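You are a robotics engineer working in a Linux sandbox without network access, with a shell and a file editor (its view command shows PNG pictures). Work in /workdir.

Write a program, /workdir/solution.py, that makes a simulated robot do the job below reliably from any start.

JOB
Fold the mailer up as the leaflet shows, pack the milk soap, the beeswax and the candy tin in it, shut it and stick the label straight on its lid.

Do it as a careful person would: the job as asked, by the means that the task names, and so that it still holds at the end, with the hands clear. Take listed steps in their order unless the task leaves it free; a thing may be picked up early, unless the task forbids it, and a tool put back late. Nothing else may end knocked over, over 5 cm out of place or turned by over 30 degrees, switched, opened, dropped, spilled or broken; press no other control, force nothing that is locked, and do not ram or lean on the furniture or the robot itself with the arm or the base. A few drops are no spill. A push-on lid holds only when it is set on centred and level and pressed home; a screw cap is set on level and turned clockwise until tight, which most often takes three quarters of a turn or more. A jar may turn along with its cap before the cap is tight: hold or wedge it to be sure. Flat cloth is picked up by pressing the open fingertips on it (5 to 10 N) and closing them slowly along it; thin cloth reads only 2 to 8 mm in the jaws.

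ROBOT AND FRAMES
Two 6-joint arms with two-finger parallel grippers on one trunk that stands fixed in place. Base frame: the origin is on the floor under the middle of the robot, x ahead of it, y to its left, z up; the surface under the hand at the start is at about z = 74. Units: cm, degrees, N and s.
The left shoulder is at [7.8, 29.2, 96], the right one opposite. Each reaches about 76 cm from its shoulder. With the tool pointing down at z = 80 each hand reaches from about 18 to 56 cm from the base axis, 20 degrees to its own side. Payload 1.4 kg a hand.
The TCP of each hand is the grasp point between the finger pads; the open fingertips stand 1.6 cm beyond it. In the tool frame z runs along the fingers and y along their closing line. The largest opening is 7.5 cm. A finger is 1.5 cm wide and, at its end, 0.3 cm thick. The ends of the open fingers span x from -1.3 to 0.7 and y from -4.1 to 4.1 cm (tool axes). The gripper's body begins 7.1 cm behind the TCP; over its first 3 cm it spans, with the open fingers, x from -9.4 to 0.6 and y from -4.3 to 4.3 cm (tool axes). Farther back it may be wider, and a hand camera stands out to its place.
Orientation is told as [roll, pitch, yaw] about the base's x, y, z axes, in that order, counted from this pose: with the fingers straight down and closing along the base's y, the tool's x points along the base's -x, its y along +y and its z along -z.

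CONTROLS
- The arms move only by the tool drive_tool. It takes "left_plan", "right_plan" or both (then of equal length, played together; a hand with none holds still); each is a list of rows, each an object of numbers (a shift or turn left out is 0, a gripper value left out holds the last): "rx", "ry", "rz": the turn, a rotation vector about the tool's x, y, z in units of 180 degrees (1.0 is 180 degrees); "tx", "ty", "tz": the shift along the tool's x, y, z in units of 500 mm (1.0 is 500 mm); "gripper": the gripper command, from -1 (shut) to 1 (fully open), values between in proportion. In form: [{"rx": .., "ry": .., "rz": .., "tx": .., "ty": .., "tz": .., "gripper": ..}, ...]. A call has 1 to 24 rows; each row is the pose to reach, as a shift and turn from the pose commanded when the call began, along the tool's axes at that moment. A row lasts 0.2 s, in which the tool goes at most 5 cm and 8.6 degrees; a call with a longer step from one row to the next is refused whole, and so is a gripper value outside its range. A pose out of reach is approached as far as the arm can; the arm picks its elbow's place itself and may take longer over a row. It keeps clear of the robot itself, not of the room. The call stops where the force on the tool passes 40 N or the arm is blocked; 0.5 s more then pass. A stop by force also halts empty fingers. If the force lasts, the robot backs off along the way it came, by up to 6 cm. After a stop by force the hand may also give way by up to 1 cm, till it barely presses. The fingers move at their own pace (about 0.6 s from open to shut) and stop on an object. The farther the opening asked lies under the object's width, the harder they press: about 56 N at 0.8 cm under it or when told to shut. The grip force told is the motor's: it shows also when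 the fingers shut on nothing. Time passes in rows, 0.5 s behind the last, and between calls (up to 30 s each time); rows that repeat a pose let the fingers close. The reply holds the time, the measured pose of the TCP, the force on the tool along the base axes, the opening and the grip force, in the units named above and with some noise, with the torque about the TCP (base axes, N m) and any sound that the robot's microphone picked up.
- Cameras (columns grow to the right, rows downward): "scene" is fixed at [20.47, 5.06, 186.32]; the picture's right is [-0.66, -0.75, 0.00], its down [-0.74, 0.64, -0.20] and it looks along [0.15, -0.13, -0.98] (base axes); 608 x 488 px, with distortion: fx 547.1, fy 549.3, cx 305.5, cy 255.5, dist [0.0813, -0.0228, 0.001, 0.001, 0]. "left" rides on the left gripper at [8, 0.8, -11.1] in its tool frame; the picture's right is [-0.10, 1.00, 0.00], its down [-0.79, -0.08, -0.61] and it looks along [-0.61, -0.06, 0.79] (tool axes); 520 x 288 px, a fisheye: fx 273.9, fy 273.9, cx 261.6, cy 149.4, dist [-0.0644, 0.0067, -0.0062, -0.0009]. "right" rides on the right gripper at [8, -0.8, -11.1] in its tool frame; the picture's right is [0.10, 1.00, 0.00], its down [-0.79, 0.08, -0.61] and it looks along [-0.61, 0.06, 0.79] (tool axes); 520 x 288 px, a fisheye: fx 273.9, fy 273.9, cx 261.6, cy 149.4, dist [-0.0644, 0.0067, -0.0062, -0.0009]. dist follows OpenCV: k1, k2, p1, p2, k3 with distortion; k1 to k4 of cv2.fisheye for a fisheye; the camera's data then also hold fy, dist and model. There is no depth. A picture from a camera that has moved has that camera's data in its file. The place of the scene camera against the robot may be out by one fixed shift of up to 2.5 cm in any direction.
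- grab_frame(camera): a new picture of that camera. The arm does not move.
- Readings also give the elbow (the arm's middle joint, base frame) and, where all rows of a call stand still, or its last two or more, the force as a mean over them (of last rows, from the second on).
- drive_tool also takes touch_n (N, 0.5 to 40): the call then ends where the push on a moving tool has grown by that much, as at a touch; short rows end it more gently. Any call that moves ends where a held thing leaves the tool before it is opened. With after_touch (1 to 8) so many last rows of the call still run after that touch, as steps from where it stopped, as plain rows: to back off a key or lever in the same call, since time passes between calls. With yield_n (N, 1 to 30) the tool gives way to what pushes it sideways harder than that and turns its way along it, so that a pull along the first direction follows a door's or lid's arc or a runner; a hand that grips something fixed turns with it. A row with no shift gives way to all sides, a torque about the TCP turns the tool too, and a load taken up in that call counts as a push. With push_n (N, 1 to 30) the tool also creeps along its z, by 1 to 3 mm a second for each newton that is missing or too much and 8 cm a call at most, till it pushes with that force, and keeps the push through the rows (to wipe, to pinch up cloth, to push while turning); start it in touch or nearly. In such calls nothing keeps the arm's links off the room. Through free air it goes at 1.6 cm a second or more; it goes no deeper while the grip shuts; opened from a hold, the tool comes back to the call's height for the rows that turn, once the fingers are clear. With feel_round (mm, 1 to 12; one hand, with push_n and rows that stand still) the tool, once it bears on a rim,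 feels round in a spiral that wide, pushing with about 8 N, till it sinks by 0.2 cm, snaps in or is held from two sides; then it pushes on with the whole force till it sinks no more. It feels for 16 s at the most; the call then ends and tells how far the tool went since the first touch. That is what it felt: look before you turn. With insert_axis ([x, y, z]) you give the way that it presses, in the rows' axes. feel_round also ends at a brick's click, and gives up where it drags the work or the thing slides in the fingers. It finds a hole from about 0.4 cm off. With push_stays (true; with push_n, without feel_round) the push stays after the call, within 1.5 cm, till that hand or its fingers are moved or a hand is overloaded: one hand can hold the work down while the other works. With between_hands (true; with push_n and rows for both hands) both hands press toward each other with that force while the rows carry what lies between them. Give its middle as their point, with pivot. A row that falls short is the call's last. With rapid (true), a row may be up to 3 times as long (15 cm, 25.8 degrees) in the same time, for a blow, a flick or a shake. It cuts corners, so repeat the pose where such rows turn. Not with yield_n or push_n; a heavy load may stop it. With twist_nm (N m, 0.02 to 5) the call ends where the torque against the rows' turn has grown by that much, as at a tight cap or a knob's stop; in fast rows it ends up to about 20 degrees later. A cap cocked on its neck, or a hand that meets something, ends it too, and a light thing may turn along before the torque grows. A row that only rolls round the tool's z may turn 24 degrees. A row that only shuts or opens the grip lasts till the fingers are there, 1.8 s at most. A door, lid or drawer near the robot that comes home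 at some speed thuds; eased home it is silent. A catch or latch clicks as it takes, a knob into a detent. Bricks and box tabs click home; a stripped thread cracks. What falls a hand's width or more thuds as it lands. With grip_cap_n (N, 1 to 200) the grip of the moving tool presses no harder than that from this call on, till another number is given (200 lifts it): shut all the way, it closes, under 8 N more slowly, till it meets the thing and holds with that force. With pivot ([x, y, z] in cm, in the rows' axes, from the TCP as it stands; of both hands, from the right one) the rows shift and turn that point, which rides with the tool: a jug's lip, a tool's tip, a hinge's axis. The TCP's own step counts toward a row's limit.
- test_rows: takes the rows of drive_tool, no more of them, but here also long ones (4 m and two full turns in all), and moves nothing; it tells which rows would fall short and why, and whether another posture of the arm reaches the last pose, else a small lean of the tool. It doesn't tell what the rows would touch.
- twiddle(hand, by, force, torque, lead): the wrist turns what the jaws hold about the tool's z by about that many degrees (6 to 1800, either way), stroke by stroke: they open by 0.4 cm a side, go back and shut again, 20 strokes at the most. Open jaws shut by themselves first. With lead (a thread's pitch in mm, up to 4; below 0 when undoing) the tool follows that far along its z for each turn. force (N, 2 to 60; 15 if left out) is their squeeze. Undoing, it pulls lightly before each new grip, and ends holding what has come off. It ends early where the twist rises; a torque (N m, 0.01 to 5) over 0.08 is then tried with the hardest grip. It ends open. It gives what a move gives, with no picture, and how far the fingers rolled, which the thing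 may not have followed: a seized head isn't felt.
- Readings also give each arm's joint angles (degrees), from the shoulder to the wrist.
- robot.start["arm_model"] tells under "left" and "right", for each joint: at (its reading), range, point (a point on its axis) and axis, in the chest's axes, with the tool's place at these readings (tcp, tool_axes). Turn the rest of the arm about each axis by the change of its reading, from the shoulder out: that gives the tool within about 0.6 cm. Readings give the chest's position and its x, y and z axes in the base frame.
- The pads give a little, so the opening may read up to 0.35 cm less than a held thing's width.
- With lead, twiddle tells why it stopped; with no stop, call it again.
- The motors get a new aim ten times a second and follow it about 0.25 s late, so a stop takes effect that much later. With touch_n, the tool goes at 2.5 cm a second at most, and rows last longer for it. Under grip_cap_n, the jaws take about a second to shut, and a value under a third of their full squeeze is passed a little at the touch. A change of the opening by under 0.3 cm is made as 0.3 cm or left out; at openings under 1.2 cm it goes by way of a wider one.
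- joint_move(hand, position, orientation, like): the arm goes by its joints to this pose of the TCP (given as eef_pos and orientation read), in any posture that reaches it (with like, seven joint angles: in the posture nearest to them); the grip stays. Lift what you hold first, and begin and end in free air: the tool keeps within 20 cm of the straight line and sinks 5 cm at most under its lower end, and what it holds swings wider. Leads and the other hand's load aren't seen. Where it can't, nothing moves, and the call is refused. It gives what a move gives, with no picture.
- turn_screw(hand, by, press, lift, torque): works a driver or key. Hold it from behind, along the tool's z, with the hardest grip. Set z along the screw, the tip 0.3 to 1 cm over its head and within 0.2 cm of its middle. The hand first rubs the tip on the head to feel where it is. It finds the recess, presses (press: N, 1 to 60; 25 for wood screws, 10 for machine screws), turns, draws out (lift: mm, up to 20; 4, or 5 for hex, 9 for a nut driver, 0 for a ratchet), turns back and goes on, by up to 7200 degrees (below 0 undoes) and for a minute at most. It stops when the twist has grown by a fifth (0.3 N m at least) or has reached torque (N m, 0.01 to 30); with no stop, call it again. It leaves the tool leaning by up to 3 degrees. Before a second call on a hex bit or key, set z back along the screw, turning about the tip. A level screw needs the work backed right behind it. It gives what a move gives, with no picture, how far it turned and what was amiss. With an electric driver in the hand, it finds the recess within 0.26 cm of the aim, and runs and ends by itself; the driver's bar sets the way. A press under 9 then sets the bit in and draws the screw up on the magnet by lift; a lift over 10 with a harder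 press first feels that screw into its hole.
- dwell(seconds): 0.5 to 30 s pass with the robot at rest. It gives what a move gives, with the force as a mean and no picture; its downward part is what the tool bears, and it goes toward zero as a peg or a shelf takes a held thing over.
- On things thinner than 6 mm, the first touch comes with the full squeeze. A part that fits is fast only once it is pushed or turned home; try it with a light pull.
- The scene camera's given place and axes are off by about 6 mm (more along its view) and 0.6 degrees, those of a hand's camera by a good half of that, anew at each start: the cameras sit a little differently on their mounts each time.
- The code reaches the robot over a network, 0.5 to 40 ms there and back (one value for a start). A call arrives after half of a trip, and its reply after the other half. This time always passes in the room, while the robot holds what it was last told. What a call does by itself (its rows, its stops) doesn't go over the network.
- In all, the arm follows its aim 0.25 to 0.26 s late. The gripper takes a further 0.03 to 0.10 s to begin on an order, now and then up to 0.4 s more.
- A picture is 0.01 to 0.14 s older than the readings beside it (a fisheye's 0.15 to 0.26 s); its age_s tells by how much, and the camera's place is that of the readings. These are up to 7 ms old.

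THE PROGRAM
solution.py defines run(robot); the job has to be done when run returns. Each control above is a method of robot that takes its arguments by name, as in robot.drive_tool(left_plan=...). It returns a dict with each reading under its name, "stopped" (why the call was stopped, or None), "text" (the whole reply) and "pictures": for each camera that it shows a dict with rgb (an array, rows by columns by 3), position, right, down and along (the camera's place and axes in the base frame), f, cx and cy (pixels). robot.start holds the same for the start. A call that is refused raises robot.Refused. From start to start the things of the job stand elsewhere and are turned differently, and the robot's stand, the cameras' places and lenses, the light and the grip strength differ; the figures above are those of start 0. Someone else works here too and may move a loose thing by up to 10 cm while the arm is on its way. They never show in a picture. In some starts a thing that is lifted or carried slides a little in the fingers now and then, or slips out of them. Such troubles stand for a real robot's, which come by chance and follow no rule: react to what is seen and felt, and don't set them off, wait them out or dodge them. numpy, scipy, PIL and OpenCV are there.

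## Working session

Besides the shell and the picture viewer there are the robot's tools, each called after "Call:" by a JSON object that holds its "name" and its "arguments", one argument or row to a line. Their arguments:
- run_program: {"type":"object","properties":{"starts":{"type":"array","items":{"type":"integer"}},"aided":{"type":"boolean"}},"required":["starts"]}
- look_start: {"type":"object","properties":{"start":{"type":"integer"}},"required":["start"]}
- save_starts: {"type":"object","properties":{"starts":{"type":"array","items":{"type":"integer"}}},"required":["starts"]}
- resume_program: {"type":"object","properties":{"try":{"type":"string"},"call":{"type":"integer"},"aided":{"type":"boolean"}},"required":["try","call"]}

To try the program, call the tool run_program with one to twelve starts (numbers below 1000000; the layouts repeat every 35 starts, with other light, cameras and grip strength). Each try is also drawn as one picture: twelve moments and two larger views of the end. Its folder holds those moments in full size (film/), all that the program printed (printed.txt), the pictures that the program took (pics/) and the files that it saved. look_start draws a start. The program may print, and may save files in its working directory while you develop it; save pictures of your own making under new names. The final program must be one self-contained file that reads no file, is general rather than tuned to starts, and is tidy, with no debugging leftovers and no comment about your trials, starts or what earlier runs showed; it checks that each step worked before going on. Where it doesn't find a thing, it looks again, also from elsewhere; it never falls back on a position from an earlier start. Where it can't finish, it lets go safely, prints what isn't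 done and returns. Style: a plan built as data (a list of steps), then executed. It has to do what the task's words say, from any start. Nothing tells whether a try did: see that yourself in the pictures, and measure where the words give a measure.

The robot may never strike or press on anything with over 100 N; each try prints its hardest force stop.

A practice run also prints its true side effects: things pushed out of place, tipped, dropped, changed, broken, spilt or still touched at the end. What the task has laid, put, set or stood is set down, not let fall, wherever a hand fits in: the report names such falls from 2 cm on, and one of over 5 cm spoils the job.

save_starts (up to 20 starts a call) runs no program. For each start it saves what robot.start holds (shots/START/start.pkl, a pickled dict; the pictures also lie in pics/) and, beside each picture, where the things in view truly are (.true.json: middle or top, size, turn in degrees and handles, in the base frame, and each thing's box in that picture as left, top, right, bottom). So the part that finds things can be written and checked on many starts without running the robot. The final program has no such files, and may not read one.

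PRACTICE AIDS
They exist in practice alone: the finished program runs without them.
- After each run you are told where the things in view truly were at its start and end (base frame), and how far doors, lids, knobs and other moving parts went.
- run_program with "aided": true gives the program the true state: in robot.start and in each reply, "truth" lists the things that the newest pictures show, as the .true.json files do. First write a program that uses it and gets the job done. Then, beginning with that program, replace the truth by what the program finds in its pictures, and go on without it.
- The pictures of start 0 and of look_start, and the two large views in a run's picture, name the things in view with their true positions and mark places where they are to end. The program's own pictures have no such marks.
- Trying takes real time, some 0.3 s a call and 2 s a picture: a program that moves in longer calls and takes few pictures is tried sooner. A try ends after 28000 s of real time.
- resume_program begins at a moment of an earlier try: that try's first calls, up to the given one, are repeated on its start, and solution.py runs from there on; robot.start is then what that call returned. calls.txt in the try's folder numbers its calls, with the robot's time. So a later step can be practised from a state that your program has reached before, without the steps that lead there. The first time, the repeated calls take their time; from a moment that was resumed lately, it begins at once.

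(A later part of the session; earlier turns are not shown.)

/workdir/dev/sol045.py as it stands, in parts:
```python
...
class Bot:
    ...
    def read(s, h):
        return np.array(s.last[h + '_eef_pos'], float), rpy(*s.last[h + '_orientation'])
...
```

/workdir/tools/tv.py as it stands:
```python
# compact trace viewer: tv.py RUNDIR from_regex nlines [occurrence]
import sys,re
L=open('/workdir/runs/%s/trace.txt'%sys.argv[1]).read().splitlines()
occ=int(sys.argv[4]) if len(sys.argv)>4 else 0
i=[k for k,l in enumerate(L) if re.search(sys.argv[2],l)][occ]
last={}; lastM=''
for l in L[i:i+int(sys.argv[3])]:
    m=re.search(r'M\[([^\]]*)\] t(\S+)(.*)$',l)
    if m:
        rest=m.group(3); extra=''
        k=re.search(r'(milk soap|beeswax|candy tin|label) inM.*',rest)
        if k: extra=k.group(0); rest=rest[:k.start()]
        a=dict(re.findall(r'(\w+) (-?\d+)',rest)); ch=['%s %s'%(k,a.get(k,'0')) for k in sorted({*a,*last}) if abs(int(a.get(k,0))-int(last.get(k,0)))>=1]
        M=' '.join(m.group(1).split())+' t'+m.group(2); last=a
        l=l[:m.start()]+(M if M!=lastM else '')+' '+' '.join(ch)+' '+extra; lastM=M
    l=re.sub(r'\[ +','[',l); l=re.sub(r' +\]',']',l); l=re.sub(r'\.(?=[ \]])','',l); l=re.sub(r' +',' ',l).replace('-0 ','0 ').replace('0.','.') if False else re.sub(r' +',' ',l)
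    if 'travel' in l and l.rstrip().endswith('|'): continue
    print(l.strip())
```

```bash
cd /workdir; cat dev/ops3.py; sed -n 1,40p dev/ops4.py
```

```text
def wallgrip(b,h,M,z=3.8,w=0,F=Z3,v=4):
    c,Q=M; return Side(c+Q@[-5.65,0,0],Q@[1,0,0],Q@[0,1 if h=='left' else -1,0])(0,v,z,0,28,w=w,F=F)
def grab(b,h,dst=None,by=0,f=18):
    c,Q=b.M; G=lambda *a,**k:wallgrip(b,h,*a,**k); g=G(b.M,11,4)
    b.exp(); b.do(h,g._replace(p=g.p+Q@[-2,5 if h=='left' else -5,4]),g,G(b.M,3.8,4)); b.exp('front'); b.do(h,G(b.M),hold=3); b.show(h,'pinch')
    if dst:
        at=lambda f:(c+(np.r_[dst,74]-c)*f,rv([0,0,by*f])@Q)
        b.do(h,*[G(at(f),4.6) for f in np.linspace(0,1,9)],step=1.5,turn=5); b.M=at(1)
    b.do(h,G(b.M),G(b.M,F=[0,0,-f]),step=.5); b.sync(); b.show(h,'held')
def release(b,h):
    g=b.aimed[h]._replace(F=Z3); b.exp('front'); b.do(h,g); b.do(h,g._replace(w=3),hold=2); g=b.aimed[h]; b.do(h,g._replace(p=g.p+UP*7),g._replace(p=g.p+b.M[1]@[-4,6 if h=='left' else -6,11]))
def ears(b,h):
    sg=1 if h=='left' else -1; S=b.side(0,9*sg,0,-sg); n='L' if sg>0 else 'R'
    def E(k,e,f=0,r=4.2,z=3.3,t=.6):
        c,s=cs(e); n=np.array([s,-k*c,0]); p=np.array([-r*c,k*(5.75-r*s),z])-n*t
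        return S(*p,*[np.interp(e,[0,90,155],x) for x in (([50,50,48],[0,0,10],[0,0,0]) if k>0 else ([50,50,38],[0,18,36],[0,-8,-18]))],F=n*f)
    for k,nm in ((-1,'be'+n),(1,'fe'+n)):
        b.exp(); b.do(h,S(-11,k*6,12,48),S(-11,k*11,3,48),E(k,-62)); b.exp(nm,**{nm:85}); b.do(h,*[E(k,e,2.5) for e in np.linspace(-45,155,12)],step=1.5,hold=12); b.show(h,'ear')
        b.do(h,E(k,120),E(k,75),E(k,65,r=7),step=2.5); b.truth()
    b.exp(); b.do(h,S(-12,0,9,45))
def restore(b,h):
    sg=1 if h=='left' else -1; S=b.side(0,9*sg,0,-sg); n='L' if sg>0 else 'R'
    b.exp(back=65); b.do(h,S(-12,-2,9,48),S(-10,-14.5,7,50),S(2,-14.5,7,50)); b.exp('lid','back','tuck','wing'+n,'be'+n,back=88); b.do(h,S(2,-8,5.5,52),S(2,-6,5.5,52,F=[0,2.5,0]),step=1.5,hold=3); b.show(h,'back'); b.do(h,S(2,-8.5,5.5,52),S(-10,-9,7,52)); b.truth()
    if b.ang['back']<80 and not DRY: raise SystemExit
def roll(b,h):
    sg=1 if h=='left' else -1; S=b.side(0,9.33*sg,0,-sg); n='L' if sg>0 else 'R'
    b.exp('out'+n,'top'+n,'in'+n); scoop(b,h,S,13.47,1.5)
    wall(b,h,S,1,8,100,10.5,1.8,([0,100],[48,30]),back=35,w=4.5,finger=-1,lean=22); b.truth()
    b.do(h,S(-13,1,8,45,22,w=4.5,finger=-1),S(-17,1,7,58,22,w=3),S(-12,1,4,58,22,w=3,finger=1)); b.truth()
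    wall(b,h,S,1,25,90,10.5,1.8,([0,100],[58,58]),w=3,finger=1,lean=22)
    for be,t,w in ((25,58,7.4),(45,54,7.4),(70,46,7.4),(90,38,7.4),(115,28,6.2),(135,18,4.8),(155,8,3.2),(180,0,0)):
        c,s=cs(be); f=3*min(1,(180-be)/60)
        b.do(h,S(.3+4.6*s-.2*c if be<180 else .35,1,6.6+4.6*c,t,26,w=w,finger=1,F=[f*c,0,-f*s]),step=1.2,hold=2); b.show(h,'roll %d'%be)
    b.look(h); b.do(h,b.aimed[h]._replace(w=3),hold=2); b.do(h,S(.35,4,10,0,26,w=3),S(-10,6,14,10,20,w=3)); b.truth(); b.exp(**{'out'+n:90,'top'+n:90,'in'+n:90})
def along(frame,p,axis,cam,w=0,F=Z3,finger=None,x=0):
    Q,t=frame; z=unit(Q@axis); c=Q@cam; c=unit(c-c@z*z); R=np.c_[c,np.cross(z,c),z]
    return Goal(Q@p+t,R,w,Q@np.asarray(F,float),np.array([x,0 if finger is None else np.sign(R[:,1]@Q@finger)*w/2,0]))
def pframe(M,name,**ang):
    R,t=placed(ang)[name]; return M[1]@R,M[1]@t+M[0]
def wingpose(M,h,phi,lam,w=0,out=0,psi=50,s=6.3,d=3.9,back=85,F=Z3):
    sg=1 if h=='left' else -1; n='wingL' if sg>0 else 'wingR'; c,si=cs(psi); ax=np.array([-c,-sg*si,0])
    return along(pframe(M,n,back=back,lid=lam+90-back,**{n:phi}),np.array([12.13+s,sg*(8.2+d),0])-ax*out,ax,[-si,sg*c,0],w)._replace(F=np.asarray(F,float))
def tops(b,h,fs=(6,14,24)):
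    sg=1 if h=='left' else -1; S=b.side(0,9.33*sg,0,-sg); n='L' if sg>0 else 'R'; G=lambda z,f=0:S(.35,.5,z,0,8,spin=90,F=[0,0,-f])
    b.exp(); b.do(h,S(-4,4,14,0,8,spin=90),G(8)); b.exp('top'+n,'in'+n,'out'+n,'fe'+n,'be'+n); b.do(h,G(6.9),step=.4)
    for f in fs: b.do(h,G(6.9,f),hold=2); b.show(h,'top %d'%f)
    b.do(h,G(6.9),G(9),S(-4,4,14,0,8,spin=90)); b.truth()
ITEMS={'milk soap':(7.2,4.6,2.),'beeswax':(7.8,3.,1.7),'candy tin':(4.9,4.9,1.8)}
def pack(b,name,y,y2=None,h='left',lean=30,cap=15):
    P=b.side(.35,0,0,1)
    def st(tag):
        t=b.things.get(name); print(tag,t and (t['centre'],t['yaw'],t['tilt']),b.last[h+'_grip_width'],b.last[h+'_gripper_force'])
    for n in range(3):
        t=b.things.get(name) or dict(centre={'m':[35.7,35],'b':[56.2,25],'c':[59.3,37]}[name[0]],yaw=-5); L,W,H=ITEMS[name]; c=np.r_[t['centre'][:2],74]; home=unit(np.array([6,30,74])-c)
        a=home if L==W else np.array([*cs(t['yaw']),0]); a=a*np.sign(a@home); S=Side(c,np.cross(a,UP),a); b.fails=0
        b.exp(); b.do(h,S(0,0,9,0,lean,w=W+2.4),S(0,0,2.8,0,lean,w=W+2.4)); b.do(h,S(0,0,.8,0,lean,w=W+2.4),step=.8)
        b.do(h,S(0,0,.8,0,lean),hold=5,opts=dict(grip_cap_n=cap+10*n)); b.look(h); b.show(h,'grip'); st('grip')
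        b.do(h,S(0,0,2.5,0,lean),step=.8); b.truth(pr=False); st('lift')
        if not b.fails: b.do(h,S(0,0,9.6,0,lean),step=2.5); b.look(h); st('high')
        G=lambda y,z,w=0,v=0:P(y,v,z,0,lean,w=w)
        if not b.fails: b.do(h,G(16,9.6,v=2),G(y,9.6,v=1.5),G(y,8),step=3); b.truth(pr=False); st('over')
        if not b.fails: break
        b.park(h); b.look('scene')
    else: raise SystemExit
    b.do(h,G(y,3),step=1.5); b.do(h,G(y,1.05),step=.6,hold=2); b.show(h,'down'); st('down')
    b.do(h,G(y,1.,W+.7),hold=3); b.do(h,G(y,3.3,W+.7),step=1.2)
    if y2:
        k=np.sign(y); b.do(h,G(y,3.4),G(y-k*(W/2+1.5),3.4,v=0),hold=1); b.do(h,G(y-k*(W/2+1.5),1.1,v=0),G(y2-k*(W/2+.35),1.1,v=0),G(y2-k*(W/2+1),1.1,v=0),step=.7)
    g=b.aimed[h]; b.do(h,g._replace(p=g.p+b.M[1]@[-1,0,9]),G(16,11,g.w,v=3)); b.look('scene'); b.sync(); b.truth()
    if name in b.things: t=b.things[name]; print(name,b.M[1].T@(t['centre']-b.M[0]),t['yaw'],t['tilt'])
def wings(b,lam=42,psi=35,back=85):
    W=lambda *a,**k:{h:wingpose(b.M,h,*a,psi=psi,back=back,**k) for h in HANDS}
    def both(*P,**k): b.go(**{h:[p[h] for p in P] for h in HANDS},**k)
    b.exp(); both(W(0,-2,3.5,d=14),W(0,-5,3.5,d=9)); b.exp('wingL','wingR','lid','tuck'); both(W(0,-5,3.5),step=1.2); both(W(0,-5),hold=3,opts=dict(grip_cap_n=200)); b.show('left','wing'); b.show('right')
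```

```bash
cd /workdir; python3 tools/tv.py 046_start8 "STEP 13" 16; echo;  python3 tools/tv.py 046_start8 "STEP 12" 30 1 | tail -24;  python3 - <<'E'
import pickle
log,states=pickle.load(open('/workdir/runs/046_start7/log.pkl','rb'))
for k,t in log[-1]['things'].items(): print(t)
E
grep -n "top\|click" runs/039_start28/printed.txt | head -20 | cut -c1-250
```

```text
751 #378 STEP 13 click the right wall home
752 #379 l [-5.7 4 3.8] err[0 -0.2 -0.1] F[-1 2 0] w0.23 | 39.4 10.2 14 t0 Lbe -11 Lfe -9 Rbe 90 Rfe 90 Ri 104 Ro 90 Rt 75 back 83 front 90
754 #380 l [-5.7 4 3.8] err[0 -0.2 -0.1] F[-1 0 1] w3.04 |
755 #381 l [-5.7 4 10] err[-0.3 0.1 0.2] F[0 -1 -1] w3.04 |
760 #383 LOOK [39.6 10 14.5] back 83 front 85 Ro 90 Rt 90 | d [0.2 -0.2 0.5]
768 #387 r [-0.5 -9 7.9] err[-0 -0.1 0.1] F[1 1 1] w0.0 |
768 #388 HEARD click, click
770 #388 r [-0.5 -9 6.9] err[-0.2 0.1 -0.2] F[-3 -1 14] w0.0 | Ri 99 Rt 80
772 #389 r [-0.5 -9 6.9] err[-0.4 0.1 -0.6] F[0 -2 23] w0.0 | Ri 91 Rt 90 back 88
774 #390 r [-0.5 -9 9.9] err[-0.3 -0.2 -0.7] F[0 0 -2] w0.0 | Ri 90 Rt 89
781 #393 LOOK [39.6 10.1 14.5] back 88 Ro 89 | d [0.2 -0.1 0.5]
781 #393 STEP 14 place the mailer for its left side
781 #393 SITE [44 4 0] 1.0

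721 #361 l [-5.6 4 3.8] err[-0.1 -0.2 -0] F[0 0 2] w4.03 |
723 #362 l [-5.6 4 3.8] err[-0.1 -0.2 -0] F[1 1 3] w0.23 |
725 #363 l [-5.6 4 3.8] err[-0.2 0.2 -0.3] F[-2 1 19] w0.23 | front 90
728 #364 travel r [44.9 -13.7 81] | 39.4 10.3 14 t0
729 #365 r [-1 -21.3 5] err[0.1 0.2 0.3] F[-1 -1 1] w2.97 |
733 #366 r [-1 -9.8 10.6] err[-0.5 0.5 0.1] F[0 0 -1] w2.97 | Rt 70
735 #367 r [-1 -7.3 10.8] err[-0.9 0.7 -0.4] F[0 0 1] w7.36 |
736 #368 r [-1 -5.9 9.9] err[-0.9 0.4 -1] F[-1 -1 1] w7.36 |
738 #369 r [-1 -4.8 8.2] err[-1 -0.2 -1.6] F[0 0 -1] w7.36 |
739 #370 r [-1 -4.4 6.6] err[-1.1 -0.7 -1.8] F[-1 0 -1] w7.36 |
740 #371 r [-1 -4.8 4.7] err[-1.1 -1.3 -1.6] F[-2 -1 2] w6.21 |
742 #372 r [-1 -5.6 3.3] err[-0.9 -1.5 -1.3] F[-2 0 1] w4.76 | Ri 108
743 #373 r [-1 -6.9 2.4] err[-0.4 -0.9 -0.6] F[-3 -2 1] w3.24 |
744 #374 r [-1 -9 2] err[-0.5 -0 -0.2] F[-2 -1 0] w0.85 | 39.4 10.2 14 t0 Ri 107 Rt 74
746 #375 r [-1 -9 2] err[-0.4 -0.1 -0.2] F[-1 -1 0] w2.94 | Ri 105
747 #376 r [-4 -9 10] err[-0.1 -0.2 -0.2] F[-1 -2 -2] w2.94 |
751 #377 travel r [21.6 -45.6 99] | Rt 75
751 #378 LOOK [39.6 10.1 14.7] back 83 front 85 Ro 90 Rt 90 | d [0.2 -0.1 0.7]
751 #378 STEP 13 click the right wall home
752 #379 l [-5.7 4 3.8] err[0 -0.2 -0.1] F[-1 2 0] w0.23 | Ri 104
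754 #380 l [-5.7 4 3.8] err[0 -0.2 -0.1] F[-1 0 1] w3.04 |
755 #381 l [-5.7 4 10] err[-0.3 0.1 0.2] F[0 -1 -1] w3.04 |
760 #383 LOOK [39.6 10 14.5] back 83 front 85 Ro 90 Rt 90 | d [0.2 -0.2 0.5]
768 #387 r [-0.5 -9 7.9] err[-0 -0.1 0.1] F[1 1 1] w0.0 |
{'name': 'mailer', 'centre': [44.3, 5.3, 74.1], 'size': [18.6, 11.3, 0.3], 'yaw': -87.0, 'tilt': 0, 'foot_top_z': [74.0, 74.3]}
{'name': 'milk soap', 'centre': [27.4, 38.8, 75.0], 'size': [7.2, 4.6, 2.0], 'yaw': 65.0, 'tilt': 0, 'foot_top_z': [74.0, 76.0]}
{'name': 'mailer inside', 'top': [44.7, 5.3, 74.3], 'size': [14.2, 8.6], 'yaw': -87.0}
{'name': 'beeswax', 'centre': [45.4, 56.2, 74.8], 'size': [7.8, 3.0, 1.7], 'yaw': 34.0, 'tilt': 0, 'foot_top_z': [74.0, 75.7]}
{'name': 'candy tin', 'centre': [48.9, 36.4, 74.9], 'size': [4.9, 4.9, 1.8], 'yaw': -165.0, 'tilt': 0, 'foot_top_z': [74.0, 75.8]}
{'name': 'label', 'centre': [57.2, -38.5, 81.5], 'size': [6.0, 9.0, 0.0], 'yaw': -92.0, 'tilt': 0, 'foot_top_z': [81.4, 81.6]}
{'name': 'mailer left outer wall', 'centre': [43.7, 17.9, 74.2], 'moves': 'turns', 'axis': [1.0, 0.04, 0.0], 'pivot': [43.8, 14.6, 74.1], 'now': 0.1, 'shut_open': [90.0, 0.0]}
{'name': 'mailer left back ear', 'centre': [50.2, 17.0, 77.2], 'handles': [[50.5, 18.9, 76.8]], 'moves': 'turns', 'axis': [0.08, 0.0, 1.0], 'pivot': [49.8, 14.5, 77.5], 'now': -12.4, 'shut_open': [90.0, 0.0]}
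{'name': 'mailer left wall top', 'centre': [43.5, 21.4, 74.2], 'moves': 'turns', 'axis': [1.0, 0.04, 0.0], 'pivot': [43.6, 21.1, 74.2], 'now': -0.0, 'shut_open': [90.0, 0.0]}
{'name': 'mailer back wall', 'centre': [50.2, 5.5, 77.4], 'moves': 'turns', 'axis': [0.04, -1.0, 0.0], 'pivot': [49.9, 5.5, 74.1], 'now': 85.6, 'shut_open': [90.0, 0.0]}
{'name': 'mailer left front ear', 'centre': [37.6, 16.4, 77.3], 'handles': [[37.1, 18.3, 76.9]], 'moves': 'turns', 'axis': [0.0, 0.0, -1.0], 'pivot': [38.2, 14.0, 77.5], 'now': -12.4, 'shut_open': [90.0, 0.0]}
{'name': 'mailer front wall', 'centre': [38.6, 5.0, 77.4], 'moves': 'turns', 'axis': [-0.04, 1.0, 0.0], 'pivot': [38.6, 5.0, 74.1], 'now': 90.0, 'shut_open': [90.0, 0.0]}
{'name': 'mailer left inner wall', 'centre': [43.4, 25.0, 74.2], 'handles': [[43.3, 27.4, 74.2]], 'moves': 'turns', 'axis': [1.0, 0.04, 0.0], 'pivot': [43.5, 21.8, 74.2], 'now': -0.0, 'shut_open': [90.0, 0.0]}
{'name': 'mailer left lid wing', 'centre': [50.3, 16.2, 86.1], 'handles': [[50.2, 18.6, 87.3]], 'moves': 'turns', 'axis': [0.06, 0.0, 1.0], 'pivot': [50.4, 13.8, 86.0], 'now': 0.1, 'shut_open': [90.0, 0.0]}
{'name': 'mailer lid', 'centre': [50.7, 5.6, 86.1], 'moves': 'turns', 'axis': [0.04, -1.0, 0.0], 'pivot': [50.4, 5.5, 80.6], 'now': 1.1, 'shut_open': [90.0, 0.0]}
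{'name': 'mailer right outer wall', 'centre': [44.7, -4.1, 77.4], 'moves': 'turns', 'axis': [-1.0, -0.04, 0.0], 'pivot': [44.7, -4.0, 74.1], 'now': 89.8, 'shut_open': [90.0, 0.0]}
{'name': 'mailer right front ear', 'centre': [41.5, -3.9, 77.3], 'handles': [[43.5, -3.8, 76.9]], 'moves': 'turns', 'axis': [0.0, 0.0, 1.0], 'pivot': [39.0, -4.0, 77.5], 'now': 89.5, 'shut_open': [90.0, 0.0]}
{'name': 'mailer right inner wall', 'centre': [44.6, -3.3, 77.7], 'handles': [[44.6, -3.2, 75.3]], 'moves': 'turns', 'axis': [-1.0, -0.04, 0.0], 'pivot': [44.6, -3.4, 80.9], 'now': 108.3, 'shut_open': [90.0, 0.0]}
{'name': 'mailer right wall top', 'centre': [44.7, -3.7, 80.8], 'moves': 'turns', 'axis': [-1.0, -0.04, 0.0], 'pivot': [44.7, -4.1, 80.7], 'now': 69.8, 'shut_open': [90.0, 0.0]}
{'name': 'potted basil', 'centre': [81.0, 54.0, 82.2], 'size': [11.8, 11.8, 16.5], 'yaw': -90.0, 'tilt': 0, 'foot_top_z': [74.0, 90.5]}
{'name': 'mailer right back ear', 'centre': [48.0, -3.6, 77.4], 'handles': [[46.1, -3.7, 77.2]], 'moves': 'turns', 'axis': [-0.08, 0.0, -1.0], 'pivot': [50.6, -3.4, 77.5], 'now': 89.5, 'shut_open': [90.0, 0.0]}
{'name': 'mailer tuck flap', 'centre': [51.2, 5.6, 94.5], 'handles': [[51.3, 5.6, 96.6]], 'moves': 'turns', 'axis': [0.04, -1.0, 0.0], 'pivot': [51.0, 5.6, 91.6], 'now': 0.2, 'shut_open': [90.0, 0.0]}
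{'name': 'mailer right lid wing', 'centre': [51.1, -5.0, 86.1], 'handles': [[51.3, -7.4, 87.3]], 'moves': 'turns', 'axis': [-0.06, 0.0, -1.0], 'pivot': [51.1, -2.6, 86.0], 'now': 1.4, 'shut_open': [90.0, 0.0]}
{'name': 'label feeder', 'centre': [61.0, -38.6, 77.7], 'size': [12.0, 11.8, 7.5], 'yaw': -92.0, 'tilt': 0, 'foot_top_z': [74.0, 81.5]}
{'name': 'leaflet', 'centre': [75.4, 1.0, 87.3], 'size': [42.0, 19.3, 26.5], 'yaw': -83.0, 'tilt': 0, 'foot_top_z': [74.0, 100.5]}
1:| M [38.9, 2.8, 74.1] 1.0 t0 beL 90 feL 90 feR 90 inL 104 outL 90 topL 75 topR 76
2:  >> ['heard: click, click']
3:top 6 r at [-0.7 -9.   6.8] err [-0.2  0.  -0.1] F [-1. -1.  8.] w 0.0 | M [38.9, 2.8, 74.1] 1.0 t0 back 88 beL 90 beR 90 feL 90 feR 90 front 91 inL 104 inR 98 outL 90 outR 90 topL 75 topR 81
4:top 14 r at [-0.8 -8.9  6.7] err [-0.3  0.1 -0.2] F [-0.  1. 16.] w 0.0 | M [38.9, 2.8, 74.1] 1.0 t0 back 88 beL 90 beR 90 feL 90 feR 90 front 91 inL 104 inR 93 outL 90 outR 90 topL 75 topR 87
5:top 24 r at [-0.8 -9.   6.6] err [-0.3  0.  -0.3] F [-1. -0. 25.] w 0.0 | M [38.9, 2.8, 74.1] 1.0 t0 back 88 beL 90 beR 90 feL 90 feR 90 front 91 inL 104 inR 91 outL 90 outR 90 topL 75 topR 89
27:chest axes: [[1.0, 0.0, 0.0004], [0.0, 1.0, 0.0], [-0.0004, 0.0, 1.0]] ['stopped', 'text', 'time', 'left_eef_pos', 'left_orientation', 'left_contact_force', 'left_mean force', 'left_torque', 'left_grip_width', 'left_gripper_force', 'left_joint ang
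28:| M [38.9, 2.8, 74.1] 1.0 t0 back 88 beL 90 beR 90 feL 90 feR 90 front 91 inL 104 inR 90 outL 90 outR 90 topL 75 topR 89
29:  >> ['heard: click, click']
30:top 24 l at [-0.8  8.7  6.4] err [-0.3 -0.2 -0.5] F [-0.  0. 24.] w 0.0 | M [38.9, 2.8, 74.2] 1.0 t0 back 89 beL 90 beR 90 feL 90 feR 90 front 91 inL 91 inR 90 outL 90 outR 90 topL 90 topR 89
53:heard: click, click ['stopped', 'text', 'time', 'left_eef_pos', 'left_orientation', 'left_contact_force', 'left_mean force', 'left_torque', 'left_grip_width', 'left_gripper_force', 'left_joint angles', 'left_elbow', 'right_eef_pos', 'right_orienta
54:| M [38.9, 2.8, 74.1] 1.0 t0 back 89 beL 90 beR 90 feL 90 feR 90 front 91 inL 90 inR 90 outL 90 outR 90 topL 90 topR 89
55:pinch l at [-5.9  4.1  3.5] err [-0.2  0.1 -0.3] F [0. 0. 2.] w 0.22 | M [38.6, 2.9, 74.2] 2.0 t0 back 89 beL 90 beR 90 feL 90 feR 90 front 90 inL 90 inR 90 outL 90 outR 90 topL 90 topR 89
56:held l at [-5.5  4.4  3.5] err [-0.2  0.5 -0.3] F [ 0.  0. 20.] w 0.25 | M [43.7, 2.2, 74.2] 1.0 t0 back 90 beL 90 beR 90 feL 90 feR 90 front 90 inL 90 inR 90 outL 90 outR 90 topL 90 topR 89
57:grip l at [-8.  33.   0.6] err [-0.3  0.  -0.2] F [-1. -1.  1.] w 4.59 | M [43.7, 2.2, 74.1] 1.0 t0 back 90 beL 90 beR 90 feL 90 feR 90 front 90 inL 90 inR 90 outL 90 outR 90 topL 90 topR 89
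59:  >> ['stopped in row 5 (left hand): the held thing left the tool; the commanded pose is now the measured one']
60:down l at [ 0.  -3.2  1.3] err [-0.   0.   0.3] F [-1.  0.  0.] w 0.0 | M [49.4, -10.5, 74.1] 18.0 t0 back 90 beL 90 beR 90 feL 90 feR 90 front 90 inL 91 inR 90 outL 90 outR 90 topL 89 topR 89
61:| M [50.5, -13.0, 74.1] 23.0 t0 back 90 beL 90 beR 90 feL 90 feR 90 front 90 inL 91 inR 90 outL 90 outR 90 topL 89 topR 89
63:grip l at [27.1 42.8  0.5] err [-0.3  0.2 -0.3] F [-1.  0.  1.] w 4.65 | M [50.5, -13.0, 74.1] 23.0 t0 back 90 beL 90 beR 90 feL 90 feR 90 front 90 inL 91 inR 90 outL 90 outR 90 topL 89 topR 89
```

View /workdir/runs/046_start7/film.png

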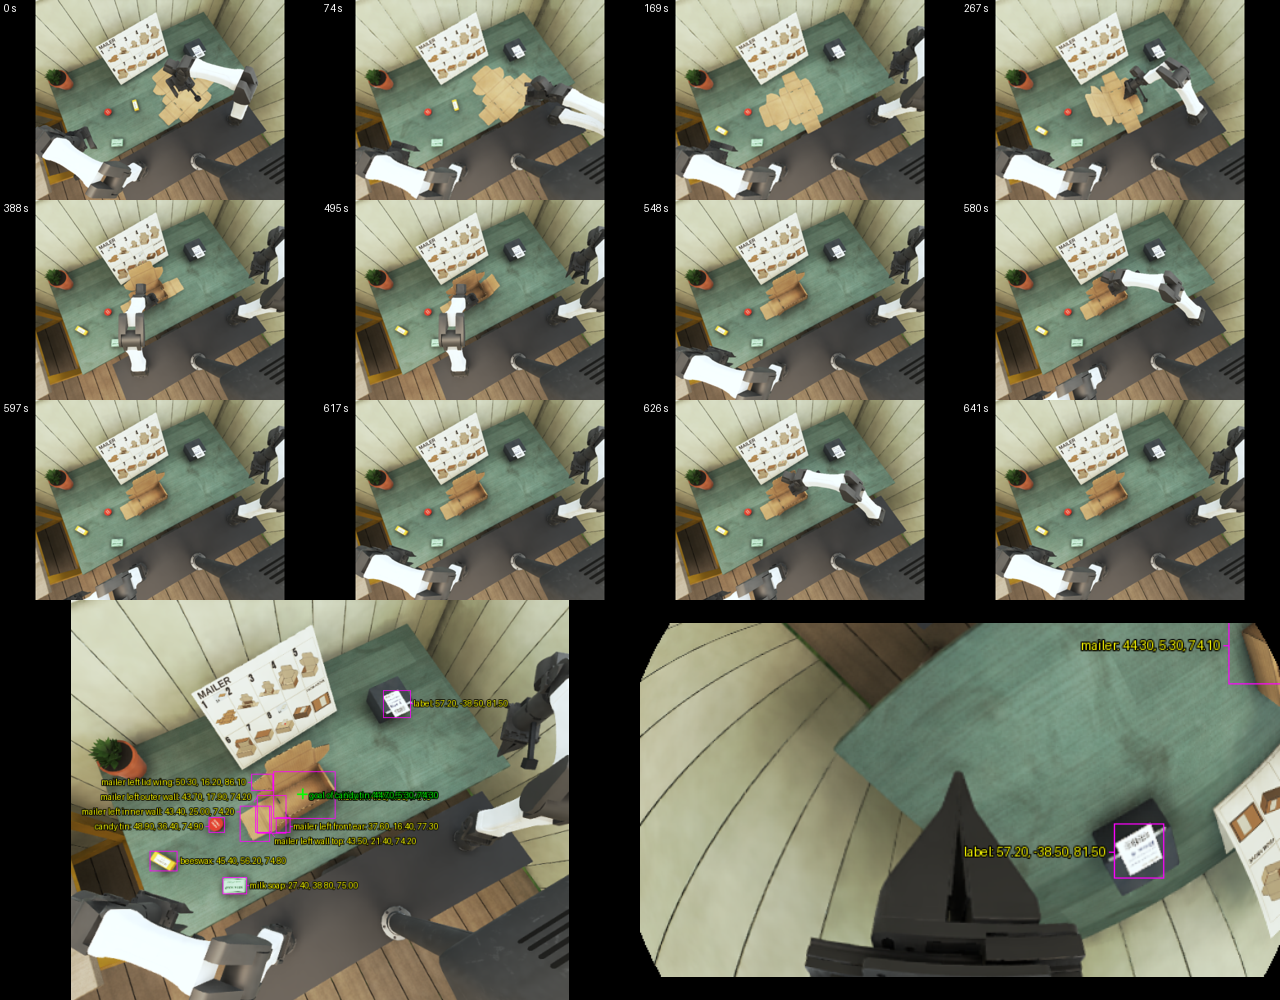

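```bash
cd /workdir; python3 - <<'E'
import pickle,numpy as np
for s in (7,8):
    log,states=pickle.load(open(f'/workdir/runs/046_start{s}/log.pkl','rb')); last=None
    for e in log:
        a=e['ang']; o,t,i=[a.get('right '+k,0) for k in ('outer','top','inner')]
        if o>80 and (o,t,i)!=last:
            last=o,t,i; c=lambda x:np.cos(np.radians(x)); sn=lambda x:np.sin(np.radians(x))
            print(s,e['pic'][0],o,t,i,'y %.3f z %.3f'%(9.33+6.5*c(o)+.69*c(o+t)+6.6*c(o+t+i),.14+6.5*sn(o)+.69*sn(o+t)+6.6*sn(o+t+i)),a['back'],a['front'],a['right back ear'],a['right front ear'])
E
grep -n "roll 1[358]\|roll 115" runs/038_start28/printed.txt | cut -c1-260; ls runs/038_start28/pics | grep png | tr '\n' ' '; python3 tools/tv.py 046_start9 "STEP 12" 18;  grep -A14 "STEP 12" runs/046_start2/trace.txt | grep "\-9.   2.\|-9.  2.\| 10. \]" | cut -c1-200
```

```text
7 252 89.9 69.4 109.4 y 8.546 z 0.286 85.6 90.3 89.5 89.5
7 257 89.9 69.4 109.3 y 8.535 z 0.286 85.6 90.4 89.5 89.5
7 265 89.9 69.6 109.0 y 8.522 z 0.284 85.6 90.3 89.5 89.5
7 280 89.8 69.6 108.8 y 8.499 z 0.286 85.6 90.2 89.5 89.5
7 295 89.8 69.7 108.6 y 8.488 z 0.285 85.6 90.1 89.5 89.5
7 310 89.8 69.7 108.5 y 8.476 z 0.286 85.6 90.1 89.5 89.5
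7 325 89.8 69.8 108.3 y 8.464 z 0.285 85.6 90.0 89.5 89.5
8 356 89.9 69.3 109.4 y 8.535 z 0.287 82.9 88.6 89.5 89.5
8 378 89.7 74.6 104.6 y 8.573 z 0.228 82.7 89.8 89.6 89.5
8 383 89.7 74.7 104.4 y 8.561 z 0.227 82.7 89.8 89.6 89.5
8 393 89.6 89.1 90.2 y 8.559 z 0.057 88.0 89.7 89.5 89.5
8 447 89.6 89.1 90.3 y 8.570 z 0.057 87.9 89.6 89.5 89.5
21:roll 115 r at [-1.2 -5.3  4.2] err [-0.2 -0.5 -0.5] F [-2. -1.  2.] w 6.22 | M [38.5, 9.6, 74.2] 1.0 t0 back 83 beL -11 beR 90 feL -10 feR 93 front 90 inR 51 outR 90 topR 78
22:roll 135 r at [-1.  -5.9  3.2] err [-0.  -0.3 -0.1] F [-1. -0.  2.] w 4.76 | M [38.5, 9.6, 74.2] 1.0 t0 back 83 beL -11 beR 90 feL -10 feR 93 front 90 inR 60 outR 90 topR 84
23:roll 155 r at [-0.9 -6.6  2.8] err [0.1 0.3 0.4] F [-0.  0.  3.] w 3.19 | M [38.5, 9.6, 74.2] 1.0 t0 back 84 beL -11 beR 90 feL -10 feR 93 front 90 inR 66 outR 90 topR 87
24:roll 180 r at [-1.  -9.   2.5] err [-0.  -0.1  0.5] F [-1. -3.  3.] w 0.87 | M [38.6, 9.5, 74.2] 1.0 t0 back 84 beL -11 beR 90 feL -10 feR 90 front 90 inR 104 outR 90 topR 76
43:roll 115 l at [-1.2  5.2  4.3] err [-0.2  0.4 -0.3] F [-0.  1.  1.] w 6.19 | M [38.9, 2.8, 74.1] 1.0 t0 back 83 beL 90 beR 90 feL 95 feR 90 front 91 inL 39 inR 104 outL 90 outR 90 topL 87 topR 76
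44:roll 135 l at [-1.   5.7  3.2] err [-0.   0.1 -0.2] F [-1. -1.  2.] w 4.79 | M [38.9, 2.8, 74.1] 1.0 t0 back 83 beL 90 beR 90 feL 95 feR 90 front 91 inL 52 inR 104 outL 90 outR 90 topL 90 topR 76
45:roll 155 l at [-1.   6.5  2.7] err [ 0.  -0.4  0.2] F [-0.  0.  3.] w 3.19 | M [38.9, 2.8, 74.1] 1.0 t0 back 83 beL 90 beR 90 feL 95 feR 90 front 91 inL 63 inR 104 outL 90 outR 90 topL 91 topR 76
46:roll 180 l at [-1.   8.9  2.3] err [-0.  -0.1  0.3] F [-2.  2.  3.] w 0.84 | M [39.0, 2.8, 74.2] 1.0 t0 back 83 beL 90 beR 90 feL 90 feR 90 front 91 inL 107 inR 104 outL 90 outR 90 topL 73 topR 76
089_scene.png 092_scene.png 130_right.png 138_scene.png 172_left.png 179_scene.png 700 #325 STEP 12 roll the right wall over the ears
704 #326 travel r [46.1 -13 81] | 42.3 11.7 11 t0 Lbe -12 Lfe -8 Rbe 83 Rfe 94 Ro 44 back 81 front 90
705 #327 r [-1 -21.3 5] err[-0 0.2 0.2] F[0 -1 2] w2.97 |
710 #328 r [-1 -9.8 10.6] err[-0.4 0.3 0.1] F[-1 -2 0] w2.97 | Rbe 89 Ro 90 Rt 3 back 80
711 #329 r [-1 -7.3 10.8] err[-0.3 0.4 0.4] F[1 -1 3] w7.36 | Rbe 91 Ri 13 Rt 18
713 #330 r [-1 -5.9 9.9] err[-0.2 0.4 0.3] F[-1 -2 2] w7.36 | Ri 14 Rt 38
714 #331 r [-1 -4.8 8.2] err[-0.2 0.2 0.3] F[0 -1 1] w7.36 | Ri 22 Rt 53
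715 #332 r [-1 -4.4 6.6] err[-0.2 -0.1 0.1] F[-1 -1 2] w7.36 | Rbe 90 Ri 25 Ro 89 Rt 72 back 81
717 #333 r [-1 -4.8 4.7] err[-0.2 -0.6 -0.4] F[-2 -1 3] w6.25 | Ri 52 Ro 88 Rt 78
718 #334 r [-1 -5.6 3.3] err[-0 -0.3 -0] F[-1 0 3] w4.82 | Rbe 89 Ri 66 Rt 77
719 #335 r [-1 -6.9 2.4] err[0.1 0.3 0.5] F[-2 -1 2] w3.17 | Rfe 93 Ri 76 Ro 89 back 82
721 #336 r [-1 -9 2] err[-0 0 0.5] F[-3 -2 2] w0.85 | Rbe 90 Rfe 90 Ri 110 Ro 90 Rt 70
722 #337 r [-1 -9 2] err[0.1 0.3 0.5] F[-2 -2 1] w2.95 | Rbe 89 Ri 96 Ro 89 Rt 66
724 #338 r [-4 -9 10] err[0 0.1 -0.1] F[1 0 -1] w2.95 | Rbe 83 Ri 57 Ro 51 Rt 42
728 #340 LOOK [42.4 11 11.2] back 82 front 78 Ro 49 Rt 59 | d [0.1 -0.7 0.2]
728 #340 TROUBLE the right outer stands at only 49 degrees |
731 #342 l [-5.7 4 3.8] err[-0.1 -0.2 0] F[1 0 1] w1.44 | front 85
 565 #267    r [-1. -9.  2.] err[-0.1  0.   0.4] F[-2 -2  3] w0.85 | M[39.4 11.5 15. ] t0 back 86 front 90 Lbe -11 Lfe -12 Rbe 90 Rfe 90 Ri 111 Ro 90 Rt 69 
 567 #268    r [-1. -9.  2.] err[0.1 0.4 0.5] F[ 0 -1  2] w2.95 | M[39.4 11.5 15. ] t0 back 85 front 90 Lbe -11 Lfe -12 Rbe 89 Rfe 90 Ri 90 Ro 89 Rt 73 
```

```bash
cd /workdir; python3 - <<'E'
import re,glob
# every scoop attempt: bite error, roll error, angles after bite / roll / next move
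for s in (2,4,7,8,9,11):
    L=open(f'runs/046_start{s}/trace.txt').read().splitlines(); step=''
    for k,l in enumerate(L):
        if 'STEP' in l: step=l.split('STEP')[1].split()[0]
        m=re.search(r' ([lr]) \[([^\]]*)\] err\[([^\]]*)\] F\[([^\]]*)\] w3\.[789]',l)
        if m and step in('4','5','11','17') and abs(float(m.group(2).split()[2])-1.3)<.06 and k+2<len(L):
            m2=re.search(r' ([lr]) \[([^\]]*)\] err\[([^\]]*)\] F\[([^\]]*)\]',L[k+1])
            if not m2 or abs(float(m2.group(2).split()[2])-1.3)>.06: continue
            key={'4':['front'],'5':['back','lid','tuck'],'11':['Ro','Rt','Ri'],'17':['Lo','Lt','Li']}[step]
            g=lambda l:[int((re.search(r'\b%s (-?\d+)'%n,l) or [0,0])[1]) for n in key]
            sq=lambda x:' '.join(x.split())
            print(s,step,'bite',sq(m.group(3)),'F',sq(m.group(4)),g(l),'| roll',sq(m2.group(3)),'F',sq(m2.group(4)),g(L[k+1]),'| next',g(L[k+2]),sq(re.search(r'M\[([^\]]*)',L[k+1]).group(1)))
E
```

```text
2 4 bite 0.1 0.3 -0.3 F -6 0 -2 [0] | roll 1.2 -0. 0.6 F -2 0 0 [3] | next [3] 40. 7.3 78.
2 5 bite -0.1 -0.1 -0.2 F 4 0 -2 [0, 0, 0] | roll -1.4 0.2 0.4 F 1 -1 1 [4, 4, 0] | next [3, 3, 0] 40. 7.2 78.
2 11 bite -0.2 0.1 -0.2 F 0 -5 -1 [3, 0, 0] | roll -0.5 1.8 0.5 F 1 0 -1 [10, 6, 5] | next [0, 0, 0] 39.4 11.6 15.
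2 11 bite -0.1 0.1 -0.2 F -1 -5 0 [3, 3, 0] | roll -0.5 2. 0.6 F 2 1 -2 [10, 6, 6] | next [0, 0, 0] 39.4 11.6 15.
2 11 bite 0. 0.2 -0. F 2 -5 0 [4, 3, 3] | roll 0.6 0.7 0.6 F 3 -4 -2 [6, 5, 5] | next [5, 4, 4] 39.4 11.6 15.
4 4 bite 0.2 0.3 -0.1 F -6 0 -1 [0] | roll 0.5 0.2 0.1 F -3 0 0 [0] | next [0] 35.8 2.6 97.
4 5 bite 0. 0. -0. F 4 1 -1 [0, 0, 0] | roll -0.7 0.3 0.2 F 2 -1 2 [3, 3, 0] | next [3, 3, 0] 35.9 2.5 97.
4 11 bite -0.1 0.1 0. F 1 -5 -1 [0, 0, 0] | roll -0.2 -0.5 -0.3 F 1 -6 -1 [0, 0, 0] | next [0, 0, 0] 44.8 5.5 4.
4 11 bite -0.1 0.1 -0.2 F 0 -5 -2 [0, 0, 0] | roll -0.2 -0.5 -0.4 F 3 -5 -2 [0, 0, 0] | next [0, 0, 0] 44.9 5.7 4.
4 11 bite -0.1 0.1 -0.1 F 2 -3 -2 [0, 0, 0] | roll -0.2 -0.5 -0.2 F 1 -5 -1 [0, 0, 0] | next [0, 0, 0] 45.1 6.2 6.
4 11 bite -0.1 -0. -0.2 F -1 -7 -1 [0, 0, 0] | roll -0.2 -0.6 -0.4 F 2 -6 -1 [0, 0, 0] | next [0, 0, 0] 45.3 6.7 8.
4 11 bite -0.1 0.2 -0.2 F 2 -5 -1 [0, 0, 0] | roll 0.3 0.6 0.5 F 4 -3 -1 [5, 4, 4] | next [4, 4, 3] 44.9 7.1 10.
7 4 bite 0.2 0.1 -0.2 F -6 -1 -1 [0] | roll 1. 0.1 0.7 F -2 -1 1 [3] | next [3] 39.6 0.8 87.
7 5 bite -0.2 0. -0.2 F 5 0 -1 [0, 0, 0] | roll -1.4 0.4 0.3 F 1 0 0 [4, 4, 0] | next [3, 3, 0] 39.6 0.8 87.
7 11 bite -0. 0.1 -0.1 F 1 -5 -1 [3, 0, 0] | roll -0.4 1.6 0.6 F 2 0 0 [9, 6, 5] | next [0, 0, 0] 44.4 5.2 3.
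7 11 bite -0.1 0.1 -0.2 F 0 -5 -2 [3, 0, 0] | roll -0.3 1.5 0.6 F 2 -1 -1 [9, 6, 5] | next [0, 0, 0] 44.4 5.2 3.
7 11 bite 0.1 0.2 -0.2 F 0 -5 -2 [3, 0, 0] | roll 0.6 0.6 0.7 F 4 -1 -1 [6, 4, 4] | next [4, 4, 4] 44.4 5.2 3.
8 4 bite 0. 0.2 -0.3 F -5 -1 -2 [0] | roll 0.6 0.1 0.2 F -3 0 0 [0] | next [0] 39.8 10.3 79.
8 5 bite -0.1 -0.1 -0.1 F 5 0 -1 [0, 0, 0] | roll -0.3 0.1 0.1 F 1 1 1 [0, 3, 0] | next [3, 3, 0] 39.9 10.4 79.
8 11 bite 0. 0.1 -0.1 F 1 -5 -1 [3, 0, 0] | roll 0.3 0.3 0.3 F 2 -3 -1 [4, 3, 3] | next [4, 3, 3] 41.7 10.6 8.
9 4 bite 0.2 -0.1 -0.2 F -4 0 -2 [0] | roll 0.3 -0.1 0.1 F -2 -1 -1 [0] | next [0] 36.2 13.4 97.
9 5 bite -0.2 0.1 0. F 5 1 -1 [0, 0, 0] | roll -0.2 0.1 -0. F 3 -1 1 [0, 0, 0] | next [0, 0, 0] 36.3 13.5 97.
9 11 bite -0.1 0. -0.2 F -1 -4 -1 [0, 0, 0] | roll -0.3 -0.5 -0.6 F 0 -4 -1 [0, 0, 0] | next [0, 0, 0] 42.1 11. 8.
9 11 bite -0.1 0. 0. F 1 -5 -2 [0, 0, 0] | roll -0.3 -0.6 -0.5 F 3 -6 -3 [0, 0, 0] | next [0, 0, 0] 42.1 11.1 8.
9 11 bite -0. 0.1 -0.3 F 0 -6 0 [0, 0, 0] | roll -0.2 -0.5 -0.4 F 1 -5 0 [0, 0, 0] | next [0, 0, 0] 42.2 11.7 10.
11 4 bite 0.2 0.1 -0.1 F -4 1 -1 [0] | roll 0.6 -0.1 0.4 F -2 1 0 [0] | next [0] 40.4 4.4 82.
11 5 bite -0.1 -0. -0.1 F 5 0 -1 [0, 0, 0] | roll -0.3 -0. 0.1 F 4 -2 -1 [0, 0, 0] | next [3, 3, 0] 40.4 4.4 82.
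11 11 bite 0. 0.2 0.1 F 2 -5 -1 [3, 0, 0] | roll -0.1 -0.4 -0.3 F 2 -5 -2 [0, 0, 0] | next [0, 0, 0] 39.4 13.2 14.
11 11 bite -0. 0.3 -0.1 F 0 -5 -2 [3, 0, 0] | roll 0.3 0.5 0.4 F 2 -3 -1 [5, 4, 3] | next [4, 3, 3] 39.3 13.1 12.
```

```bash
cd /workdir; grep -h TROUBLE runs/046_start9/trace.txt | cut -c1-150 | head -4; python3 tools/tv.py 046_start9 "STEP 6" 34 | cut -c1-170; echo; python3 tools/tv.py 046_start8 "STEP 9" 14 | cut -c1-150;  python3 tools/tv.py 046_start8 "STEP 14" 32 | cut -c1-150
```

```text
 457 #216 TROUBLE the mailer has moved | M[36.  12.4 97. ] t0 back 130 front 18 Lbe -12 lid 3 Rbe -12
 603 #275 TROUBLE the right outer stands at only 2 degrees | M[42.2 11.3  9. ] t0 back 85 front 91 Lbe -12 Lfe -8 Rbe 83 Rfe 94
 652 #300 TROUBLE the right outer stands at only 0 degrees | M[42.2 11.7 10. ] t0 back 83 front 90 Lbe -12 Lfe -8 Rbe 83 Rfe 94
 728 #340 TROUBLE the right outer stands at only 49 degrees | M[42.3 11.7 11. ] t0 back 82 front 90 Lbe -12 Lfe -8 Rbe 83 Rfe 90 Ri 57 Ro 51 Rt 42
420 #203 STEP 6 fold the back wall up
423 #204 travel l [33.7 33.2 81] | 36.3 13.5 97 t0 back 50 front 19
424 #205 l [17.6 -0 6] err[-0 0.1 -0.2] F[0 -1 1] w0.0 |
428 #206 l [2.5 -0 4.4] err[-0.7 0.4 0] F[2 0 1] w0.0 | back 133
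430 #207 l [1.4 -0 3.3] err[-0.5 0.5 0.1] F[6 1 10] w0.0 | Lbe -22 Rbe -22 back 145
439 #209 l [7.5 -0 5.1] err[0.1 0.2 -0.1] F[1 1 1] w0.0 | Lbe -12 Rbe -12 back 85 front 18
442 #210 l [21.6 0 12] err[0.1 0.1 -0] F[1 -2 -1] w0.0 |
445 #212 LOOK [36.3 12.8 97.4] back 84 front 16 | d [0 -0.7 0.4]
445 #212 STEP 7 fold the front wall up
448 #213 r [-14 -0 7] err[-0 0.1 -0.2] F[1 -3 -2] w0.0 |
457 #215 travel l [35.7 9.7 83] | 36 12.4 97 t0 back 130 lid 3
457 #216 TROUBLE the mailer has moved |
459 #218 l [-3 1 9] err[0.1 -0.1 -0.1] F[1 0 0] w1.21 | 36.1 11.5 98 t0 back 129
461 #219 l [-2.7 3.2 15.6] err[0.1 0.1 -0.2] F[0 -1 -2] w1.21 | 36.2 6.7 106 t0 back 98 lid 0
465 #220 travel l [21.6 45.6 99] | back 85
469 #224 LOOK [36.3 5.9 106.8] back 82 front 15 | d [0.1 -0.8 0.8]
469 #224 SEEN milk soap scene [48.2 51.5 26.5] d [-0.5 -0.9 -0.5]
469 #224 SEEN beeswax scene [30.4 51.6 40] d [-0.2 -0.9 -1]
469 #224 SEEN candy tin scene [53.9 43.8 20] d [-0.1 -0.7 -38]
469 #224 STEP 7 fold the front wall up
477 #227 l [-3 -0 3] err[0.2 0.1 0] F[0 1 1] w0.0 |
478 #228 l [2 0 1.3] err[-0.1 -0.2 0.1] F[-1 1 2] w0.0 | back 84
480 #229 l [2 0 0.3] err[0.1 0.3 -0.2] F[1 0 20] w0.0 | back 83
485 #231 r [-13.6 0 1] err[0.1 0 -0] F[-1 -1 0] w0.0 |
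490 #232 r [-2.6 0 4.4] err[0.3 0.2 -0.2] F[-4 2 3] w0.0 | front 130
491 #233 r [-1.5 0 3.3] err[0.1 0.2 -0.2] F[-6 2 11] w0.0 | Lfe -16 Rfe -16 front 143
500 #235 r [-7.4 -0 5] err[-0.1 0.2 -0] F[1 1 1] w0.0 | Lfe -8 Rfe -8 front 85
501 #236 r [-15.6 -0 9] err[-0 0.1 -0.1] F[2 0 -2] w0.0 |
504 #237 l [-1 1 10] err[0.1 0.2 -0.2] F[1 0 -2] w0.0 | 36.1 6.7 106 t0 back 82

552 #279 STEP 9 fold the right ears in
554 #280 l [-5.7 4 3.8] err[-0.3 0.2 -0.2] F[0 2 18] w0.23 | 41.8 10.1 6 t0 Lbe -11 Lfe -9 Rbe -11 Rfe -9 back 73 front 90
560 #282 r [9.7 -10.4 3.3] err[-0.4 0.1 -0] F[1 0 0] w0.0 | Rbe -10
566 #284 r [3.4 -5.4 3.3] err[1.2 0.5 1.5] F[-2 -1 1] w0.0 | Rbe 150 back 64
568 #285 r [-0.3 -12.5 3.3] err[-0.1 -0.1 -0.4] F[1 1 -2] w0.0 | Rbe 84
572 #287 r [-9.7 -10.4 3.3] err[0 -0 0] F[-3 -3 4] w0.0 | 41.8 10.2 6 t0 Rfe 5
577 #288 r [-3.4 -5.4 3.3] err[-0.9 0.2 -0.3] F[4 0 -3] w0.0 | 41.8 10.1 6 t0 Rfe 167
579 #289 r [0.3 -12.5 3.3] err[0 0 -0.1] F[-3 0 0] w0.0 | Rfe 93
583 #291 LOOK [42 10.1 6] back 64 front 83 Rbe 85 | d [0.2 -0 0]
583 #291 TROUBLE the right front ear stands at only -0 degrees |
585 #293 l [-5.5 4 3.8] err[-0 0 -0] F[-1 0 0] w1.45 | front 86
781 #393 STEP 14 place the mailer for its left side
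781 #393 SITE [44 4 0] 1.0
788 #394 travel l [33.1 12.6 84] | 39.4 10.2 14 t0 Lbe -11 Lfe -9 Rbe 90 Rfe 90 Ri 90 Ro 90 Rt 89 back 88 front 90
789 #396 l [-5.7 4 3.8] err[-0.2 -0.1 0] F[1 -1 2] w3.93 |
791 #397 l [-5.7 4 3.8] err[-0.2 -0.1 0] F[1 0 2] w0.23 | 39.2 10.2 14 t0
793 #398 l [-1.7 -1.7 3.8] err[-0.1 -0.2 0] F[-1 1 2] w0.23 | 43.7 4 0 t0
793 #399 LOOK [43.9 4 0.3] | d [0.2 0 0.3]
793 #399 STEP 15 fold the left ears in
794 #400 l [-5.6 4 3.8] err[0 -0.3 0.1] F[1 0 1] w0.23 |
795 #401 l [-5.6 4 3.8] err[0 -0.3 0] F[1 0 0] w2.99 |
796 #402 l [-5.6 4 10] err[-0.3 0.1 -0] F[0 -1 -1] w2.99 |
808 #407 r [-5.7 -4 3.8] err[-0.1 0.4 -0.1] F[1 0 1] w3.98 |
810 #408 r [-5.7 -4 3.8] err[-0.2 0.5 -0.1] F[0 -1 2] w0.23 |
812 #409 r [-5.7 -4 3.8] err[-0.4 0.1 -0.5] F[1 2 18] w0.23 |
816 #411 l [9.7 10.4 3.3] err[-0.1 -0.3 0.1] F[-4 0 1] w0.0 |
823 #413 l [3.4 5.4 3.3] err[0.8 -0.4 0.8] F[-1 1 0] w0.0 | Lbe 164 back 89
825 #414 l [-0.3 12.5 3.3] err[-0.1 0.1 -0] F[0 -1 -2] w0.0 | Lbe 93
829 #416 l [-9.7 10.4 3.3] err[-0.1 0 0.1] F[1 2 1] w0.0 | Lfe -4
834 #417 l [-3.4 5.4 3.3] err[-0.4 0.7 -0.3] F[4 5 -1] w0.0 | 43.8 3.6 -1 t0 Lfe 163
836 #418 l [0.3 12.5 3.3] err[0 0.1 -0] F[-3 -1 1] w0.0 | Lfe 91
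839 #419 travel l [21.6 45.6 99] | back 88
839 #420 LOOK [44 3.6 -0.9] back 87 front 83 Lbe -7 Lfe 85 | d [0.2 -0 0.1]
839 #420 TROUBLE the left back ear stands at only -7 degrees |
842 #423 r [-5.7 -3.7 3.8] err[-0.1 0.1 -0.3] F[0 0 1] w1.43 |
843 #424 r [-5.7 -6.5 10.1] err[0.1 -0.1 -0.2] F[1 1 -1] w1.43 |
849 #425 travel r [21.6 -45.6 99] | Lw 26
851 #428 LOOK [44.1 3.6 -0.8] back 87 front 83 Lbe -7 Lfe 85 | d [0.3 -0 0.2]
```

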